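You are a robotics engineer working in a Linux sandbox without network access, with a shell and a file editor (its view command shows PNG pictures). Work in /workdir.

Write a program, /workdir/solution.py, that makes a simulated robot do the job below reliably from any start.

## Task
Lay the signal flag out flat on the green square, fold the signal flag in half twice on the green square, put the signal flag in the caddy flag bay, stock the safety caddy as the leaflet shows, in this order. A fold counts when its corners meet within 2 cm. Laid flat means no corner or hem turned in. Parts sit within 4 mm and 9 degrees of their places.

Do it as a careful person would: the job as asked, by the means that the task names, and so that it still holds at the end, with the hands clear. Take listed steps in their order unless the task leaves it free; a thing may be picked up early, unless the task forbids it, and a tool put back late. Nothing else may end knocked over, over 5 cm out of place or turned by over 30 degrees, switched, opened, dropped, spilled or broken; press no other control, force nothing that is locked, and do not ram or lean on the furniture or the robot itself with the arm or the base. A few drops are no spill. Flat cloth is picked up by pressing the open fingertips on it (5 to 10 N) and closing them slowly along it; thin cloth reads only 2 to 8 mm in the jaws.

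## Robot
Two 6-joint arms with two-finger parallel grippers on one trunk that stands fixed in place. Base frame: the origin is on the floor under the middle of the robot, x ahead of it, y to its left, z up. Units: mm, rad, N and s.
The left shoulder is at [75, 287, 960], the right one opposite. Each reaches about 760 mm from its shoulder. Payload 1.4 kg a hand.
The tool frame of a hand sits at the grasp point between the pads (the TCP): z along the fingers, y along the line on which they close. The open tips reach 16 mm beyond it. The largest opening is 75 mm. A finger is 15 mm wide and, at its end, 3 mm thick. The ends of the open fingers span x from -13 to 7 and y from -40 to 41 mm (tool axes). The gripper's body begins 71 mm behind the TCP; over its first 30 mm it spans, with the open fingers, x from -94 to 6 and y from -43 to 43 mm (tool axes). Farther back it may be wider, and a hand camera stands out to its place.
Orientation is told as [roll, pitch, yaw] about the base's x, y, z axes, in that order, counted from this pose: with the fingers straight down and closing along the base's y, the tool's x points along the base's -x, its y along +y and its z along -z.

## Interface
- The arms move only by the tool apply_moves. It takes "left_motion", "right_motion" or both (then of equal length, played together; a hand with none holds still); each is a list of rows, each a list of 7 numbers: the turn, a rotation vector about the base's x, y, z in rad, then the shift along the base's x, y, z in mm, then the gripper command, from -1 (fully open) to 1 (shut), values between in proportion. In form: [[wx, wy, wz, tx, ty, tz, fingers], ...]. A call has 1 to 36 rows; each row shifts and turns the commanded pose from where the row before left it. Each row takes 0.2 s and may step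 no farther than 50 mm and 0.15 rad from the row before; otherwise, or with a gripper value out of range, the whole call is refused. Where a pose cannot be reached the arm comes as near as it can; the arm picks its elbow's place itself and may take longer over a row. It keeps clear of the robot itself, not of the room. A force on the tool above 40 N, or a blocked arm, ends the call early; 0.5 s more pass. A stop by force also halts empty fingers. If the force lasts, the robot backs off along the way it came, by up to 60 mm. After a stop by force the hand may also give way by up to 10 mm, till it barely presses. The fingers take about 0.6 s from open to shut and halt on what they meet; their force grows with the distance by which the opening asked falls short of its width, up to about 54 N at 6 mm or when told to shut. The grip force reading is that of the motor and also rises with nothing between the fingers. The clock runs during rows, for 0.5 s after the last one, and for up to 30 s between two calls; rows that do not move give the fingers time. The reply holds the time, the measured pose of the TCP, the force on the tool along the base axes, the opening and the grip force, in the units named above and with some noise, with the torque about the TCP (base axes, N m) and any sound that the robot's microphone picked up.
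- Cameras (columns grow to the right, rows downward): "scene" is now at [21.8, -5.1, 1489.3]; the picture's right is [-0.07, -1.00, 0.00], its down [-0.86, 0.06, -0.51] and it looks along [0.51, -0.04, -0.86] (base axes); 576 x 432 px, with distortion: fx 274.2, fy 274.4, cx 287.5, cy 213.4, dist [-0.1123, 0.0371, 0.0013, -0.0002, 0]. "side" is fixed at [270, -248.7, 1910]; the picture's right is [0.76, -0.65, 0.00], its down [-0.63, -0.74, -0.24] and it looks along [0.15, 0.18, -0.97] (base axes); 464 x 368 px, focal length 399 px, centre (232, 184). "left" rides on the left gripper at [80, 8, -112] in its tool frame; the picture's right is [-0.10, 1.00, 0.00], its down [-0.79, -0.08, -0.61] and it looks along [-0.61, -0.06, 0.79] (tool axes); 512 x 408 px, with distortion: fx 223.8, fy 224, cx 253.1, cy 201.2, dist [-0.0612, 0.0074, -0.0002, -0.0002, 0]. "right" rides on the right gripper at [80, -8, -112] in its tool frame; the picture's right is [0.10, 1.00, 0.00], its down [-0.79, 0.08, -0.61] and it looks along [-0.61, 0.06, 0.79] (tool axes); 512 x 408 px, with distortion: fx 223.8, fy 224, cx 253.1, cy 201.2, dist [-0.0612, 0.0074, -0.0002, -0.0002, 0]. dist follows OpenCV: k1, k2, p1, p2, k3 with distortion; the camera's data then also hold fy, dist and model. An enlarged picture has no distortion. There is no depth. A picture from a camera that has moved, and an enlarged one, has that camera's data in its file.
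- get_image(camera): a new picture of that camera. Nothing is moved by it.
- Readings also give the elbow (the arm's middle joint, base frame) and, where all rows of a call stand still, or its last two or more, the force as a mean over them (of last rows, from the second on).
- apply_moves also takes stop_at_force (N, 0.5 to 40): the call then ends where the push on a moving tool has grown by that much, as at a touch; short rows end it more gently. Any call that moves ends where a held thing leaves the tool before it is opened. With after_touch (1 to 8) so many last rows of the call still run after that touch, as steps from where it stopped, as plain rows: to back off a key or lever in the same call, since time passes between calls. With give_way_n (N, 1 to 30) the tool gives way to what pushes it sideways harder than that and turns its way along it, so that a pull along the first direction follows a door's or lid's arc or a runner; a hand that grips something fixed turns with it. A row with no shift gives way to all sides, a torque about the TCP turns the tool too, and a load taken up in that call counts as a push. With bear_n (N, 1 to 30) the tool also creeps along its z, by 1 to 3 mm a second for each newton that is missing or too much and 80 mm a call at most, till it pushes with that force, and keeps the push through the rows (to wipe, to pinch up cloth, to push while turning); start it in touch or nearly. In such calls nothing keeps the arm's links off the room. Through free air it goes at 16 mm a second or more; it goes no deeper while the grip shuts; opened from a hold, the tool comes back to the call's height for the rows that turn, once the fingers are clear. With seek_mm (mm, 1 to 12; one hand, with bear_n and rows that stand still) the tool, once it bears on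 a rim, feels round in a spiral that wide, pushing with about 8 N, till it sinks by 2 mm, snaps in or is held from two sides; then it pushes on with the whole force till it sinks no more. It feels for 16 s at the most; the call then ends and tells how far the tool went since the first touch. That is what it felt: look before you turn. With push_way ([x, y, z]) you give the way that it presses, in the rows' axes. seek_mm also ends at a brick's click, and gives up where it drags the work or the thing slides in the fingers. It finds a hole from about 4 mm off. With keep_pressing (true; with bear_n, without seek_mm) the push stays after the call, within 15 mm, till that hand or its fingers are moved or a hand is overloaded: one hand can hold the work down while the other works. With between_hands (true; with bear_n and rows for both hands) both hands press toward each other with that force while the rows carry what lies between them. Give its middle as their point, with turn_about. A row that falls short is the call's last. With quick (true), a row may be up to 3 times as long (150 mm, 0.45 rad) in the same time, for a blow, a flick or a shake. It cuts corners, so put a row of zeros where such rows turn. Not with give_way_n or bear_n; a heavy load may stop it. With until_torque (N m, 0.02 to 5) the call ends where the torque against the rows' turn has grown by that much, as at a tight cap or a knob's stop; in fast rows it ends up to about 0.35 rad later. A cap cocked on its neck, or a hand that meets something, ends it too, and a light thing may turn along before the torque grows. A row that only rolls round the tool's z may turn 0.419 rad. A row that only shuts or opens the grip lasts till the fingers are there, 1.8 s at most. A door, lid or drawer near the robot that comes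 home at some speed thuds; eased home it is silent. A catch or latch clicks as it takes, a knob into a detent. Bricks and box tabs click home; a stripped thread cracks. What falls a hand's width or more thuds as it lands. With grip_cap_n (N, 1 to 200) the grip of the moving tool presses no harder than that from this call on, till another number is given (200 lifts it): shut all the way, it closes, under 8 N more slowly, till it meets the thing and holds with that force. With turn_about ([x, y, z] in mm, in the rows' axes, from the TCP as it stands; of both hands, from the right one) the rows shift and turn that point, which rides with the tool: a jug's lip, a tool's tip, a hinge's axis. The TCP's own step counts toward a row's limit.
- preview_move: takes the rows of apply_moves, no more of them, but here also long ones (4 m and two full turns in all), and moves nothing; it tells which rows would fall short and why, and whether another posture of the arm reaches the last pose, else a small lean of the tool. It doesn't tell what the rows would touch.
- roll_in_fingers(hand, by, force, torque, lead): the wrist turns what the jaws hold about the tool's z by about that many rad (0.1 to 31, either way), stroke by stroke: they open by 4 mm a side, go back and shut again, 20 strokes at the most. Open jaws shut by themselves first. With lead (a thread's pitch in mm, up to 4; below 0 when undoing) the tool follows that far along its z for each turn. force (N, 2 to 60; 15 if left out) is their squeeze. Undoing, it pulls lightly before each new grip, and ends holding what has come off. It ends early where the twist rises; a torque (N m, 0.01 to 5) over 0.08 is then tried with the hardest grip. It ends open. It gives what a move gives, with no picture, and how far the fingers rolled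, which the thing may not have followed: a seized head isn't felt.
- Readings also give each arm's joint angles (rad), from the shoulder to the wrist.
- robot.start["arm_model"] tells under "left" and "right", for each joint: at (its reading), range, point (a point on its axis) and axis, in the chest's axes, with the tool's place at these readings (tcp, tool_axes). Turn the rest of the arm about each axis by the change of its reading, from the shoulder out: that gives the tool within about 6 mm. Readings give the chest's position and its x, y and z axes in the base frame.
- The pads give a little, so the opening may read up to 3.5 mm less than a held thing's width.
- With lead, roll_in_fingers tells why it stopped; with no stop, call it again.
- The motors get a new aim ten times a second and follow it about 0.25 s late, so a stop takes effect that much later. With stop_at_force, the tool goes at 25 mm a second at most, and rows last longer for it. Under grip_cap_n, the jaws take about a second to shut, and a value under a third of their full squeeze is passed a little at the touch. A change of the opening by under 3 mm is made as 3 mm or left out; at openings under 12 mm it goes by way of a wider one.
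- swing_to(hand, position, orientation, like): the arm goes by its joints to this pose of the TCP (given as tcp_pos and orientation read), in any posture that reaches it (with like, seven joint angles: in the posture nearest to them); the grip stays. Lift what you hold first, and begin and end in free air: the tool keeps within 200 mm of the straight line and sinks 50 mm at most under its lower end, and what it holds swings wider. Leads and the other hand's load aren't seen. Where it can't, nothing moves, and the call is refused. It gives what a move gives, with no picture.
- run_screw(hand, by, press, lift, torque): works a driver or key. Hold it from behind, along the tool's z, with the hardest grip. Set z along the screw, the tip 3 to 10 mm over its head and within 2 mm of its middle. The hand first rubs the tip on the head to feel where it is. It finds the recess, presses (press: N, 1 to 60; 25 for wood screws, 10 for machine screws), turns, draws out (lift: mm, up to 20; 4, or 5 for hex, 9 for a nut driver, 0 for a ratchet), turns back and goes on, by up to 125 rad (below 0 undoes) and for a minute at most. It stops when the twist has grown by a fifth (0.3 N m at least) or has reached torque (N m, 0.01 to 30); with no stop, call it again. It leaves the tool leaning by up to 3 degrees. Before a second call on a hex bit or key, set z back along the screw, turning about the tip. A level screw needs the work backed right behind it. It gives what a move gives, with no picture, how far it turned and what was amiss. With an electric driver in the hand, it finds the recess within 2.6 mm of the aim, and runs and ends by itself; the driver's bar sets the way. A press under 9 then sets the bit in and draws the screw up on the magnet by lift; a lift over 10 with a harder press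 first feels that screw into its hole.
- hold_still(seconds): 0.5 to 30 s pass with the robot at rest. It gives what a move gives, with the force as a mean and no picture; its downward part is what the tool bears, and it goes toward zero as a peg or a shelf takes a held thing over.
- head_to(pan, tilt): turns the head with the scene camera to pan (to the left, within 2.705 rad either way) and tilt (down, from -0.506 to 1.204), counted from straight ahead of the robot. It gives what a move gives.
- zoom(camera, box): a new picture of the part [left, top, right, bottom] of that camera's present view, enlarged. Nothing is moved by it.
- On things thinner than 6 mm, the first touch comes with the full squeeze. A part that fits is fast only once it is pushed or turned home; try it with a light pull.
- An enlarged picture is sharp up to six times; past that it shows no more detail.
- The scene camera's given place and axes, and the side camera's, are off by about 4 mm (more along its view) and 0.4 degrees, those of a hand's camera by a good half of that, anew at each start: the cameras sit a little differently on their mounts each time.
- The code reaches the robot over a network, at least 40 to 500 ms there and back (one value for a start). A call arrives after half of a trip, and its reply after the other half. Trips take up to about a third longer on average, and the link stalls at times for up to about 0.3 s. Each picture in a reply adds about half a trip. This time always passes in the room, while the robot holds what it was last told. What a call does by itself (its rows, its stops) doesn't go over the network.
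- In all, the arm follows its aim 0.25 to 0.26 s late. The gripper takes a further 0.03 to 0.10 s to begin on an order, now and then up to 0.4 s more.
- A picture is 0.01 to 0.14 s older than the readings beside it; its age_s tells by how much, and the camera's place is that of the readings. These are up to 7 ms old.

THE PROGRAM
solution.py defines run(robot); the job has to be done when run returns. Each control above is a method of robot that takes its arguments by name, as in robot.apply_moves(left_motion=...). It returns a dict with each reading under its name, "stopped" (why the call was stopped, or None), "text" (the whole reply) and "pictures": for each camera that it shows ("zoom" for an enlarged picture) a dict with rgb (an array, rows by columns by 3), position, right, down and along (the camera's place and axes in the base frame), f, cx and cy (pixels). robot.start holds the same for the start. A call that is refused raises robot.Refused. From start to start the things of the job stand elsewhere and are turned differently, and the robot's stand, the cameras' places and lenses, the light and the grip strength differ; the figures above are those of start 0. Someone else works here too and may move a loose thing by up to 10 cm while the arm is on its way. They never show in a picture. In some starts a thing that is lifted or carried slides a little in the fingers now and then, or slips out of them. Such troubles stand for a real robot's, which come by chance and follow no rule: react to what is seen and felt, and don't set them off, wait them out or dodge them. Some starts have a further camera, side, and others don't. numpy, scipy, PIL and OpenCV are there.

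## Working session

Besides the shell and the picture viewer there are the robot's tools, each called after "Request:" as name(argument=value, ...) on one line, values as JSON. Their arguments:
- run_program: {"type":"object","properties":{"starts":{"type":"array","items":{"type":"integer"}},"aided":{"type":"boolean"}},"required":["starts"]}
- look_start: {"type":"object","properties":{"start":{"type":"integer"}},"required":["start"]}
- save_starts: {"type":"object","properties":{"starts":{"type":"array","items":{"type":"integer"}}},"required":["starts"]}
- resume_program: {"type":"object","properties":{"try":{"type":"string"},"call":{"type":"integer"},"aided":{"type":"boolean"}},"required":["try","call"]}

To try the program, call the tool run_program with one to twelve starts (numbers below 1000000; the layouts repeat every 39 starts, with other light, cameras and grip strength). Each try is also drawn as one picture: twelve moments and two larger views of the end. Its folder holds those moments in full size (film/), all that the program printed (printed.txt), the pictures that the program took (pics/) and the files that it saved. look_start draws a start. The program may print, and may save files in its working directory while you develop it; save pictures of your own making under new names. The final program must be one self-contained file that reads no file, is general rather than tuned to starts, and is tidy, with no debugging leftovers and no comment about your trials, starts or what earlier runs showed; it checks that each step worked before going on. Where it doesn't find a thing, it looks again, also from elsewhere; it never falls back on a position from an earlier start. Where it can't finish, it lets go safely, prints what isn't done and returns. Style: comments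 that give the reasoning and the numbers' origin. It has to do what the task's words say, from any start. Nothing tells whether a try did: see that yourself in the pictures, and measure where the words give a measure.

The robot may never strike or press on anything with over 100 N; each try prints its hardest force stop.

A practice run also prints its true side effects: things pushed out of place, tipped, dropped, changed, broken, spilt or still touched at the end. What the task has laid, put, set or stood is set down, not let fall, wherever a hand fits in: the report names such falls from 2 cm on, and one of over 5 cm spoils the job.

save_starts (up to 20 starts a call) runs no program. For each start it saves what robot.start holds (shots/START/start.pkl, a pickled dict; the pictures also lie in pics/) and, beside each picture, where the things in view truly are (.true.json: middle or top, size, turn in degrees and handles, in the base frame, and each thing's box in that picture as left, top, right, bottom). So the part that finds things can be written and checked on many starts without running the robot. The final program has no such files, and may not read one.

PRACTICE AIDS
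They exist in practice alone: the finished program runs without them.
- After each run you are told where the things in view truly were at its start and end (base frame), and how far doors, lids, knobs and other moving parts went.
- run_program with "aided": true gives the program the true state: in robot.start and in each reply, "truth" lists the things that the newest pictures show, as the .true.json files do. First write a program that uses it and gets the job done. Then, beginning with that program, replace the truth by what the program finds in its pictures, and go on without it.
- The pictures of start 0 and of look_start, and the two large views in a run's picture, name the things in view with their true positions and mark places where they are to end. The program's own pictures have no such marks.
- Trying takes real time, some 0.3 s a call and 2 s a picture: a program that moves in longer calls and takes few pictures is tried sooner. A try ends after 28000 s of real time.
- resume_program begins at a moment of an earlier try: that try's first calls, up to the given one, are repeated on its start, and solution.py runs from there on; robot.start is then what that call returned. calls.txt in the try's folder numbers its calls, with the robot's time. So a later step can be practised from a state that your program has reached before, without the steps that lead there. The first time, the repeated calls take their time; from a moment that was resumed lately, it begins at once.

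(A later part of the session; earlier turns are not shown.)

```bash
cd /workdir && wc -l src/*.py && cat src/00_head.py src/10_geometry.py src/20_arm.py
```

```text
    41 src/00_head.py
   291 src/10_geometry.py
   331 src/20_arm.py
   194 src/30_bench.py
   126 src/40_flag.py
   460 src/50_cloth.py
   165 src/60_parts.py
   592 src/70_stock.py
    18 src/80_run.py
  2218 total
"""Flatten and fold the signal flag, stow it, and stock the safety caddy."""
import copy
import math

import cv2
import numpy as np
from scipy import ndimage
from scipy.optimize import least_squares
from scipy.spatial.transform import Rotation

# ---------------------------------------------------------------------------
# The things of the job. Lengths are in mm and were measured in enlarged
# pictures. Where the things stand is always found anew.
# ---------------------------------------------------------------------------
TABLE = 740.0                    # height of the bench top
SQUARE = (360.0, 440.0)          # green square: depth, width
BENCH_FRONT, BENCH_LEFT = -190.0, 570.0   # the bench's edges, from the middle of the square
FLAG = (305.0, 381.0)            # along the hoist, and from hoist to fly
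BAND = 22.0                      # width of the white band at the hoist
# The caddy's own x points from the flag bay to the foam, its y to the left.
CADDY = (320.0, 234.0)
RIM, FOAM, FLOOR = 40.0, 34.0, 4.0   # heights over the bench
BAY_MIDDLE, BAY = (-63.0, 0.0), (184.0, 224.0)
FOAM_MIDDLE, FOAM_SIZE = (95.0, 0.0), (122.0, 224.0)
HOLES = {                        # x, y, radius; who goes where is the leaflet's "from above"
    "signal horn": (122.2, 80.0, 24.5),
    "flashlight": (122.2, 18.0, 18.5),
    "spare plug tube": (122.2, -36.1, 14.5),
    "shear pin tube": (122.2, -86.1, 12.5),
    "large bung": (63.2, 83.0, 21.5),
    "medium bung": (63.2, 24.0, 16.5),
    "small bung": (63.2, -26.1, 11.5),
    "patch tub": (63.2, -82.1, 20.0),
}
UP = np.array([0.0, 0.0, 1.0])


class Failed(Exception):
    """A step did not work and cannot be mended."""


# ---------------------------------------------------------------------------
# Geometry and cameras
# ---------------------------------------------------------------------------
def turn(vector):
    """Rotation matrix of a rotation vector."""
    return cv2.Rodrigues(np.asarray(vector, float))[0]


def turn_of(matrix):
    """Rotation vector of a rotation matrix."""
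    return Rotation.from_matrix(matrix).as_rotvec()


def unit(v):
    v = np.asarray(v, float)
    return v / (np.linalg.norm(v, axis=-1, keepdims=True) + 1e-12)


def length(v):
    return float(np.linalg.norm(v))


def wrap(angle, period=2 * math.pi):
    return (angle + period / 2) % period - period / 2


def heading(v):
    return math.atan2(v[1], v[0])


def toward(angle):
    return np.array([math.cos(angle), math.sin(angle)])


def at_height(xy, height):
    """The 3D point(s) at this height over the bench."""
    xy = np.asarray(xy, float)[..., :2]
    return np.concatenate([xy, np.full(xy.shape[:-1] + (1,), TABLE + height)], -1)


def placed(pose, xy):
    """Where points of a thing lie whose pose on the bench is (x, y, yaw)."""
    c, s = math.cos(pose[2]), math.sin(pose[2])
    return np.asarray(xy, float) @ np.array([[c, s], [-s, c]]) + pose[:2]


def local(pose, xy):
    """The inverse of placed()."""
    c, s = math.cos(pose[2]), math.sin(pose[2])
    return (np.asarray(xy, float)[..., :2] - pose[:2]) @ np.array([[c, -s], [s, c]])


def box_corners(size, margin=0.0):
    """Corners of a rectangle, anticlockwise from the far left one."""
    return np.array([[1, 1], [-1, 1], [-1, -1], [1, -1]]) * (np.array(size) / 2 + margin)


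WOOD, ORANGE, GREEN, DARK, RED, YELLOW, PALE, BLUE, OTHER = ANY = range(1, 10)     # 0: not in view


def colour_classes(rgb):
    """Class of each pixel. Hue (degrees) keeps the things apart in any light:
    red 1-8, orange 17-23, wood 30-41, yellow 44-56, green 84-146, blue about 218."""
    smooth = cv2.GaussianBlur(rgb, (0, 0), 0.9).astype(np.float32) / 255
    hue, sat, val = cv2.split(cv2.cvtColor(smooth, cv2.COLOR_RGB2HSV))
    hue = np.where(hue > 330, hue - 360, hue)
    classes = np.full(hue.shape, OTHER, np.uint8)
    classes[(sat < 0.32) & (val < 0.42)] = DARK
    classes[val < 0.13] = DARK
    classes[(sat < 0.3) & (val >= 0.42)] = PALE
    lit = val > 0.18
    classes[lit & (hue > 26) & (hue < 46) & (sat >= 0.32) & (sat < 0.7)] = WOOD
    classes[lit & (hue > 12) & (hue <= 26) & (sat > 0.55)] = ORANGE
    classes[lit & (hue <= 12) & (sat > 0.5)] = RED
    classes[lit & (hue > 36) & (hue < 64) & (sat > np.interp(hue, [40, 46], [0.7, 0.52]))] = YELLOW
    classes[(val > 0.22) & (hue > 68) & (hue < 175) & (sat > 0.12) & (classes != PALE)] = GREEN
    classes[(hue > 68) & (hue < 175) & (sat > 0.12) & (val >= 0.42) & (val < 0.78)] = GREEN
    classes[lit & (hue > 200) & (hue < 245) & (sat > 0.35)] = BLUE
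    return classes


def sample(image, uv, smooth=True):
    """Values of an image at pixel positions of any shape; 0 outside it."""
    flat = np.clip(uv, -1e4, 1e4).reshape(-1, 2).astype(np.float32)
    count = len(flat)
    flat = np.vstack([flat, np.zeros((-count % 256 + 256, 2), np.float32)])  # remap wants a 2D block
    out = cv2.remap(image, flat.reshape(-1, 256, 2), None,
                    cv2.INTER_LINEAR if smooth else cv2.INTER_NEAREST)
    return out.reshape(len(flat), -1)[:count].reshape(uv.shape[:-1] + image.shape[2:])


class View:
    """A picture with its camera: place p and axes R (columns right, down, along)."""

    def __init__(self, picture):
        self.rgb = np.ascontiguousarray(picture["rgb"])
        self.p = np.array(picture["position"], float)
        axes = np.array([picture["right"], picture["down"], picture["along"]], float).T
        self.R = Rotation.from_matrix(axes).as_matrix()
        self.f = np.array([picture["f"], picture.get("fy", picture["f"])], float)
        self.centre = np.array([picture["cx"], picture["cy"]], float)
        self.dist = np.array(picture.get("dist", np.zeros(5)), float)
        self.size = np.array(self.rgb.shape[1::-1])
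        self.classes = colour_classes(self.rgb)
        self.smooth = cv2.GaussianBlur(self.rgb.astype(np.float32), (0, 0), 0.7)

    def at(self, p, R):
        """The same picture, taken to be from another pose."""
        view = copy.copy(self)
        view.p, view.R = p, R
        return view

    def nudged(self, step):
        """The same picture, its camera turned by step[:3] and shifted by step[3:6]."""
        return self.at(self.p + step[3:6], turn(step[:3]) @ self.R)

    def project(self, points):
        q = (np.asarray(points, float) - self.p) @ self.R
        # Points far off the axis are kept out there: the lens model folds them back.
        depth = np.maximum(q[..., 2], 0.5 * np.hypot(q[..., 0], q[..., 1]) + 1e-6)
        x, y = q[..., 0] / depth, q[..., 1] / depth
        k1, k2, p1, p2, k3 = self.dist
        r = x * x + y * y
        bent = np.stack([x * k + 2 * p1 * x * y + p2 * (r + 2 * x * x),
                         y * k + p1 * (r + 2 * y * y) + 2 * p2 * x * y], -1)
        return bent * self.f + self.centre

    def slid_to(self, point, z):
        """The point moved along its line of sight to a level. A thing's size in the picture
        tells its distance to 2 % at best; what it stands on tells it better."""
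        return self.p + (point - self.p) * (z - self.p[2]) / (point[2] - self.p[2])

    def inside(self, uv, border=0):
        return np.all((uv >= border) & (uv <= self.size - 1 - border), -1)

    def hide(self, polygon):
        """Take a polygon (pixels) out of all measurements."""
        cv2.fillPoly(self.classes, [np.round(np.clip(polygon, -1e4, 1e4)).astype(np.int32)], 0)

    def hide_hull(self, points, margin):
        """Hide what lies behind a body that spans these points, and some mm round it."""
        offsets = margin * np.array([self.R[:, :2] @ toward(k * math.pi / 3) for k in range(6)])
        self.hide(cv2.convexHull(self.project(points[:, None] + offsets).reshape(-1, 2).astype(np.float32))[:, 0])


class Plan:
    """A picture redrawn as a map of the level plane at some height; rows run along x."""

    def __init__(self, view, low, high, height, step):
        self.low, self.step = np.array(low, float), step
        self.xy = np.stack(np.meshgrid(np.arange(low[0], high[0], step),
                                       np.arange(low[1], high[1], step), indexing="ij"), -1)
        uv = view.project(at_height(self.xy, height))
        self.rgb = sample(view.smooth, uv)
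        self.classes = sample(view.classes, uv, smooth=False)

    def mask(self, *classes):
        return np.isin(self.classes, classes)

    def best_match(self, layers, yaws, reach):
        """The pose (x, y, yaw) and score at which a pattern fits best.
        Each layer is a mask with a function that weighs the pattern's own points."""
        ticks = np.arange(-round(reach / self.step), round(reach / self.step) + 1) * self.step
        grid = np.stack(np.meshgrid(ticks, ticks, indexing="ij"), -1)
        best = (None, -np.inf)
        for yaw in yaws:
            own = local(np.array([0, 0, yaw]), grid)
            score = sum(cv2.filter2D(mask.astype(np.float32), -1, weigh(own).astype(np.float32),
                                     borderType=cv2.BORDER_CONSTANT) for mask, weigh in layers)
            cell = np.unravel_index(score.argmax(), score.shape)
            if score[cell] * self.step ** 2 > best[1]:
                best = (np.array([*self.xy[cell], yaw]), score[cell] * self.step ** 2)
        return best


def within(own, size, margin=0.0, middle=(0.0, 0.0)):
    """Which points lie in a rectangle."""
    return np.all(np.abs(own - middle) <= np.array(size) / 2 + margin, -1)


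# ---------------------------------------------------------------------------
# Fitting outlines to pictures
# ---------------------------------------------------------------------------
class Outline:
    """Points on edges. Each has the edge's direction, the way out of the thing, and
    the colour classes to be met inside and outside (as bit sets)."""

    def __init__(self, points, along, out, inner, outer):
        self.points = np.asarray(points, float)
        self.along, self.out = (np.broadcast_to(v, self.points.shape) for v in (along, out))
        self.inner, self.outer = (
            np.full(len(points), sum(1 << c for c in classes)) for classes in (inner, outer))

    def __add__(self, other):
        both = copy.copy(self)
        for name, value in vars(self).items():
            setattr(both, name, np.concatenate([value, getattr(other, name)]))
        return both

    def __radd__(self, zero):
        return self


def straight_edge(a, b, inner, outer, count=56):
    """A level edge from a to b with the thing on its left."""
    share = (np.arange(1, count) / count)[:, None]
    along = unit(b - a)
    return Outline(a + share * (b - a), along, np.cross(along, UP), inner, outer)


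def square_outline(pose):
    corners = at_height(placed(pose, box_corners(SQUARE)), 0)
    return sum(straight_edge(corners[i - 1], corners[i], [GREEN], [WOOD]) for i in range(4))


def caddy_outline(pose, eye):
    """The rims of the holes, and the caddy's outline as it shows from the eye."""
    angles = np.arange(32) * math.pi / 16
    out = np.c_[np.cos(angles), np.sin(angles), 0 * angles]
    edges = [Outline(at_height(placed(pose, hole[:2]), FOAM) + hole[2] * out, np.cross(UP, out),
                     out, [DARK, ORANGE], [DARK]) for hole in HOLES.values()]
    corners = placed(pose, box_corners(CADDY))
    for i in range(4):
        a, b = corners[i - 1], corners[i]
        # A wall that faces the eye ends at its foot, any other at its rim.
        faces_eye = np.dot([b[1] - a[1], a[0] - b[0]], eye[:2] - a) > 0
        height = 0 if faces_eye else RIM
        edges.append(straight_edge(at_height(a, height), at_height(b, height), [ORANGE], [WOOD, GREEN]))
    return sum(edges)


def find_edges(view, outline, reach):
    """Look up to reach pixels across each outline point for the edge that it stands for.
    Gives which were found, where (pixels), and the edges' outward normals."""
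    uv = view.project(outline.points)
    along = unit(view.project(outline.points + 0.5 * outline.along) - uv)
    normal = np.c_[along[:, 1], -along[:, 0]]
    outward = view.project(outline.points + 0.5 * outline.out) - uv
    normal *= np.where((normal * outward).sum(1) < 0, -1, 1)[:, None]
    offsets = np.arange(-reach - 4, reach + 4.01, 0.5)
    probes = uv[:, None] + normal[:, None] * offsets[:, None]
    profile = sum(sample(view.smooth, probes + k * along[:, None]) for k in (-1.5, 0, 1.5)) / 3
    slope = 2 * np.linalg.norm(ndimage.gaussian_filter1d(profile, 1.5, axis=1, order=1), axis=2)
    bits = 1 << sample(view.classes, probes, smooth=False).astype(int)
    # The colours are read 3 px (6 probes) to either side, clear of the blur.
    right_colours = ((np.roll(bits, 6, 1) & outline.inner[:, None] > 0)
                     & (np.roll(bits, -6, 1) & outline.outer[:, None] > 0))
    peak = (slope > np.roll(slope, 1, 1)) & (slope >= np.roll(slope, -1, 1)) & (slope > 3.5)
    # Grain makes slopes of up to about 3 levels a pixel; from 12 on an edge is beyond doubt.
    merit = np.where(peak & right_colours & (np.abs(offsets) <= reach),
                     np.minimum(slope, 12) * np.exp(-(offsets / reach) ** 2), 0)
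    best = np.clip(merit.argmax(1), 1, len(offsets) - 2)
    a, b, c = (slope[np.arange(len(uv)), best + k] for k in (-1, 0, 1))
    offset = offsets[best] + np.clip(0.25 * (a - c) / np.minimum(a - 2 * b + c, -1e-6), -0.5, 0.5)
    spot = uv + normal * offset[:, None]
    return (merit.max(1) > 0) & view.inside(spot, 4), spot, normal


class Fit:
    """Fits numbers x so that outlines meet the edges in their pictures.
    scene(x) gives a list of (view, outline); spread tells how far from start x may be.
    The search begins at start, or at first if that is given."""

    PIXEL_NOISE = 0.6   # three times the scatter, as neighbouring points err alike

    def __init__(self, scene, start, spread, reaches=(12, 8, 5, 3, 2), first=None):
        start, spread = np.array(start, float), np.array(spread, float)
        self.x = start if first is None else first
        for reach in reaches:
            edges = [find_edges(view, outline, reach) for view, outline in scene(self.x)]

            def misses(x):
                return np.concatenate([
                    ((view.project(outline.points[found]) - spot[found]) * normal[found]).sum(1)
                    for (view, outline), (found, spot, normal) in zip(scene(x), edges)])

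            for _ in range(3):   # Gauss-Newton; Cauchy weights shut out false edges
                self.miss = misses(self.x)
                slopes = np.array([(misses(self.x + step) - self.miss) * 1e3
                                   for step in np.diag(spread) * 1e-3]).reshape(len(start), -1).T
                weight = 1 / (1 + (self.miss / (0.25 * reach)) ** 2) / self.PIXEL_NOISE ** 2
< truncated lines 335-371 >
...0, 0, q[0]], [0, q[1], 0], [0, q[2], 0], [0, q[3], 0]]
    p, R, points = ARM_BASE[side], np.eye(3), []
    for step, link in zip([*map(turn, turns), turn([q[4], 0, 0]) @ turn([0, 0, q[5]])], LINKS):
        R = R @ step
        p = p + R @ link
        points.append(p)
    return np.array(points), R @ FINGERS_DOWN


def joint_angles(side, p, R):
    """Elbow-up angles for a TCP pose; the elbow is left straight where it is out of reach."""
    wrist = p - R @ FINGERS_DOWN @ LINKS[4] - ARM_BASE[side]
    azimuth = heading(wrist)
    m = turn([0, 0, -azimuth]) @ R @ FINGERS_DOWN
    pitch, roll = math.atan2(m[0, 2], m[2, 2]), -math.asin(np.clip(m[1, 2], -1, 1))
    spin = math.atan2(m[1, 0], m[1, 1])
    out = math.hypot(*wrist[:2]) - LINKS[0, 0] - LINKS[3, 2] * math.sin(pitch)
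    rise = wrist[2] - LINKS[3, 2] * math.cos(pitch)
    upper, fore, span = LINKS[1, 2], length(LINKS[2]), math.hypot(out, rise)
    at_shoulder = math.acos(np.clip((upper ** 2 + span ** 2 - fore ** 2) / (2 * upper * span), -1, 1))
    at_elbow = math.acos(np.clip((upper ** 2 + fore ** 2 - span ** 2) / (2 * upper * fore), -1, 1))
    shoulder = math.atan2(out, rise) - at_shoulder
    elbow = math.pi / 2 + math.atan2(LINKS[2, 2], LINKS[2, 0]) - at_elbow
    return np.array([azimuth, shoulder, elbow, pitch - shoulder - elbow, roll, spin])


class Calibration:
    """How the true pose of a hand differs from its reading, learnt from its camera.

    The 21 numbers: zero errors of the six joints, sag of the three that bear weight, and a
    turn and shift each at the tool and at the arm's base."""

    SPREAD = np.r_[[0.015] * 3, [0.06] * 3, [0.002, 0.003, 0.012],
                   [0.015] * 3, [5.0] * 3, [0.006] * 3, [18.0] * 3]
    # Play in the joints: how well a pose repeats (rad, mm).
    PLAY = np.r_[[0.003] * 3, [0.8] * 3]

    def __init__(self, side):
        self.side, self.x, self.sightings = side, np.zeros(21), []
        self.covariance = np.eye(21)        # in units of SPREAD

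    def posture(self, p, R):
        """What the model needs of a reading: joint angles, levers of the weight, pose."""
        q = joint_angles(self.side, p, R)
        points, axes = chain(self.side, q)
        out = (points - points[0])[:, :2] @ toward(q[0]) / 100
        hand = 0.7 * out[3] + 0.3 * out[4]      # about where the hand's weight acts
        levers = np.array([1.1 * out[1] + 0.6 * out[2] + 1.5 * hand,
                           0.6 * (out[2] - out[1]) + 1.5 * (hand - out[1]), 1.5 * (hand - out[2])])
        return q, levers, p - points[4], turn(turn_of(R @ axes.T))

    def predict(self, x, posture):
        q, levers, rest_p, rest_R = posture
        points, R = chain(self.side, q + x[:6] + np.r_[0, x[6:9] * levers, 0, 0])
        p, R = points[4] + rest_p + R @ x[12:15], rest_R @ R @ turn(x[9:12])
        base, lean = ARM_BASE[self.side], turn(x[15:18])
        return base + lean @ (p - base) + x[18:], lean @ R

    def true(self, p, R):
        return self.predict(self.x, self.posture(p, R))

    def reading(self, p, R, rounds=4):
        """The reading at which the hand truly has this pose."""
        read_p, read_R = p, turn(turn_of(R))
        for _ in range(rounds):
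            got_p, got_R = self.true(read_p, read_R)
            read_p, read_R = read_p + p - got_p, turn(turn_of(R @ got_R.T)) @ read_R
        return read_p, read_R

    def learn(self, read, true, information):
        """Add a sighting: the reading, the true pose, and how firmly the picture fixed that
        pose (information matrix of a turn about the TCP and a shift)."""
        softened = information - information @ np.linalg.solve(
            information + np.diag(self.PLAY ** -2), information)
        values, vectors = np.linalg.eigh(softened)
        weights = (vectors * np.sqrt(np.maximum(values, 0))).T
        self.sightings = self.sightings[-59:] + [(self.posture(*read), true, weights)]

        def misses(scaled):
            rows = [scaled]
            for posture, (true_p, true_R), weights in self.sightings:
                p, R = self.predict(scaled * self.SPREAD, posture)
                rows.append(weights @ np.r_[cv2.Rodrigues(R @ true_R.T)[0].ravel(), p - true_p])
            return np.concatenate(rows)

        best = least_squares(misses, self.x / self.SPREAD, loss="soft_l1", f_scale=2.5, max_nfev=6)
        self.x, self.covariance = self.SPREAD * best.x, np.linalg.inv(best.jac.T @ best.jac)

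    def doubt(self, p, R):
        """Covariance of the true pose at a reading, as a turn about the TCP and a shift."""
        posture = self.posture(p, R)
        (p, R), *moved = (self.predict(self.x + step, posture)
                          for step in np.vstack([np.zeros(21), np.diag(self.SPREAD)]) * 0.01)
        slopes = 100 * np.array([np.r_[turn_of(axes @ R.T), spot - p] for spot, axes in moved])
        return slopes.T @ self.covariance @ slopes + np.diag(self.PLAY ** 2)


class Arm:
    """One arm. Poses passed in and out are true poses; readings stay inside."""

    def __init__(self, robot, side):
        self.robot, self.side = robot, side
        self.calibration = Calibration(side)
        self.note(robot.start)
        self.aim = self.read            # the commanded pose, which rows go on from
        self.opening = self.gap
        self.lens = View(robot.start["pictures"][side])
        self.mount = self.read[1].T @ (self.lens.p - self.read[0]), self.read[1].T @ self.lens.R

    def note(self, reply):
        def value(name):
            return np.array(reply[f"{self.side}_{name}"], float)

        axes = Rotation.from_euler("xyz", value("orientation")).as_matrix() @ FINGERS_DOWN
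        self.read = value("tcp_pos"), axes
        self.gap, self.force = float(value("finger_gap")), value("wrist_force")
        self.torque = value("ft_torque")
        if f"{self.side}_mean force" in reply:
            self.force = value("mean force")

    @property
    def pose(self):
        return self.calibration.true(*self.read)

    @property
    def aimed(self):
        return self.calibration.true(*self.aim)

    def azimuth(self, p):
        return heading(p[:2] - ARM_BASE[self.side][:2])

    def slack(self, p, R):
        """How far (rad) the joints stay from their limits at a pose; not over 0 if out of reach."""
        q = joint_angles(self.side, *self.calibration.reading(p, R, rounds=1))
        room = np.minimum(q - JOINT_LOW, JOINT_HIGH - q)
        # A straightening elbow loses reach and stiffness long before its limit.
        return float(min(room.min(), 0.45 * (q[2] - JOINT_LOW[2] - 0.2)))

    def leaned(self, p, R, pivot=TIP_IN_TOOL, slack=0.1):
        """The pose itself if it is well in reach. Else the tool leans forward about a point
        of its own, just far enough: that brings the wrist nearer and unbends it."""
        azimuth = self.azimuth(p)
        axis = np.array([math.sin(azimuth), -math.cos(azimuth), 0])
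        best = (-np.inf, p, R)
        for angle in np.radians(np.arange(0, 80, 1.5)):
            axes = turn(axis * angle) @ R
            spot = p + (R - axes) @ pivot
            room = self.slack(spot, axes)
            if room > best[0]:
                best = (room, spot, axes)
            if room > slack:
                break
        return best[1:]

    def level_axes(self, spots, closing, later=()):
        """The most upright, least spun axes that reach all these spots on the bench with both
        fingertips level, closing along a heading, and then some later (fingertip place, turn)."""
        stations = [(at_height(xy, 5), np.eye(3)) for xy in spots] + list(later)
        yaws = sorted((closing - math.pi / 2, closing + math.pi / 2),
                      key=lambda yaw: abs(wrap(yaw - self.azimuth(spots[0]))))
        choices = [tool_axes(yaw, tilt) for tilt in np.radians(np.arange(0, 46, 3)) for yaw in yaws]
        return max(choices, key=lambda R: min(0.13, *(
            self.slack(tcp_for(tip, turned @ R), turned @ R) for tip, turned in stations)))

    def row(self, pose, opening):
        """The row that takes the commanded pose to this reading."""
        (p, R), fingers = pose, np.clip(1 - 2 * opening / FULL_GAP, -1, 1)
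        row = [*turn_of(R @ self.aim[1].T), *(p - self.aim[0]), fingers]
        self.aim, self.opening = pose, opening
        return [float(value) for value in row]

    def play(self, poses, openings=None, **options):
        return play({self: (poses, openings or [self.opening] * len(poses))}, **options)

    def follow(self, way, opening=None, **options):
        return follow({self: way}, openings=None if opening is None else {self: opening}, **options)

    def sweep(self, start, goal, parts=6):
        """Poses from start to goal on an arc round the arm's base. The wrist joints go
        straight from one angle to the other, so none runs into its limit on the way."""
        ends = []
        for p, R in (start, goal):
            q = joint_angles(self.side, p, R)
            offset = p - ARM_BASE[self.side]
            ends.append(np.r_[heading(offset), length(offset[:2]), p[2], q[0], q[1:4].sum(), q[4:]])
        way = []
        for share in np.arange(1, parts + 1) / parts:
            bearing, out, z, azimuth, pitch, roll, spin = ends[0] + share * (ends[1] - ends[0])
            R = turn([0, 0, azimuth]) @ turn([0, pitch, 0]) @ turn([roll, 0, 0]) @ turn([0, 0, spin])
            way.append((np.r_[ARM_BASE[self.side][:2] + out * toward(bearing), z], R @ FINGERS_DOWN))
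        return way

    def go(self, p, R, **options):
        return self.follow([(np.asarray(p, float), R)], **options)

    def travel(self, p, R, opening=None, clear=None):
        """Rise until the fingertips are so far over the bench, swing across, and go to a pose.
        Unless told, the right hand keeps over the tallest part (128 mm) on its side."""
        start, axes = self.aimed
        clear = clear or (150 if self.side == "right" else 90)
        z = TABLE + clear + TIP_IN_TOOL[2]
        start, above = (np.r_[spot[:2], max(spot[2], z)] for spot in (start, p))
        parts = math.ceil(length(above - start) / 90 + 0.01)
        return self.follow([(start, axes), *self.sweep((start, axes), (above, R), parts), (p, R)],
                           step=48, opening=opening)

    def shift(self, by, step=10.0, rest=0, **options):
        return ease({self: by}, max(1, math.ceil(length(by) / step)), rest=rest, **options)

    def fingers(self, opening, rows=4, rest=2, **options):
        openings = list(np.linspace(self.opening, opening, rows + 1)[1:]) + [opening] * rest
        return self.play([self.aim] * len(openings), openings, **options)

    def rest(self, seconds=0.5):
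        self.note(self.robot.hold_still(seconds=seconds))

    @property
    def tip(self):
        p, R = self.pose
        return p + R @ TIP_IN_TOOL

    def resume_from_reading(self):
        """In free air, after a call that moved the command by itself."""
        self.aim = self.read[0], self.aim[1]

    def settle(self, p, R, tolerance=1.5, tries=3):
        """Friction leaves the hand up to 4 mm from its command: steer that out."""
        goal_p, goal_R = self.calibration.reading(np.asarray(p, float), R)
        for _ in range(tries):
            off, twist = goal_p - self.read[0], turn_of(goal_R @ self.read[1].T)
            if length(off) < tolerance and length(twist) < 0.02:
                break
            off, twist = off * min(1, 15 / (length(off) + 1e-9)), np.clip(twist, -0.05, 0.05)
            self.play([(self.aim[0] + 0.8 * off, turn(0.6 * twist) @ self.aim[1])] * 3)

    def camera_pose(self, p, R):
        return p + R @ self.mount[0], R @ self.mount[1]

    def hand_pose(self, view):
        R = view.R @ self.mount[1].T
        return view.p - R @ self.mount[0], R


def between(a, b, share):
    """The pose at a share of the straight way from pose a to pose b."""
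    return a[0] + (b[0] - a[0]) * share, turn(turn_of(b[1] @ a[1].T) * share) @ a[1]


def divide(a, b, step):
    """Rows that take some arms from poses a to poses b, at most step mm a row. A row may
    turn 0.15 rad; slow moves turn more slowly too."""
    count = max(max(length(b[arm][0] - a[arm][0]) / step,
                    length(turn_of(b[arm][1] @ a[arm][1].T)) / min(0.14, step / 120)) for arm in a)
    count = max(1, math.ceil(count))
    return [{arm: between(a[arm], b[arm], k / count) for arm in a} for k in range(1, count + 1)]


def play(plans, longest=49.0, **options):
    """Run arms together through their readings and openings, {arm: (poses, openings)}.
    Gives why they stopped early, or None."""
    rows, last = [], {arm: arm.aim for arm in plans}
    for k in range(len(next(iter(plans.values()))[0])):
        goal = {arm: poses[k] for arm, (poses, _) in plans.items()}
        rows += [{arm: (row[arm], plans[arm][1][k]) for arm in plans} for row in divide(last, goal, longest)]
        last = goal
    for first in range(0, len(rows), 36):
        part = rows[first:first + 36]
        motions = {f"{arm.side}_motion": [arm.row(*row[arm]) for row in part] for arm in plans}
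        reply = next(iter(plans)).robot.apply_moves(**motions, **options)
        why = reply["stopped"] or ("out of reach" if "out of reach" in reply["text"] else None)
        for arm in plans:
            arm.note(reply)
            if why:
                # The command now lies about as far along the rows as the tool got.
                _, R = min((row[arm][0] for row in part), key=lambda pose: length(pose[0] - arm.read[0]))
                arm.aim = arm.read[0], R if length(turn_of(R @ arm.read[1].T)) < 0.04 else arm.read[1]
        if why:
            LOG("STOPPED", why)
            return why
    return None


def ease(shifts, rows, opening=None, rest=1, **options):
    """Shift the commands of some arms evenly over some rows, and their openings with them."""
    shares = np.r_[np.arange(1, rows + 1) / rows, np.ones(rest)]
    return play({arm: ([(arm.aim[0] + k * np.asarray(by, float), arm.aim[1]) for k in shares],
                       [arm.opening + (0 if opening is None else k * (opening - arm.opening)) for k in shares])
                 for arm, by in shifts.items()}, **options)


def follow(ways, step=40.0, openings=None, rest=0, **options):
    """Take arms together through equally many true poses, at most step mm a row, leaning a
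    tool where it would be out of reach; then stand still for some rows."""
    at, rows = {arm: arm.aimed for arm in ways}, []
    for poses in zip(*ways.values()):
        goal = dict(zip(ways, poses))
        rows += [{arm: arm.calibration.reading(*arm.leaned(*row[arm], slack=0.07)) for arm in ways}
                 for row in divide(at, goal, step)]
        at = goal
    rows += rows[-1:] * rest
    return play({arm: ([row[arm] for row in rows], [(openings or {}).get(arm, arm.opening)] * len(rows))
                 for arm in ways}, longest=min(49.0, 1.5 * step), **options)
```

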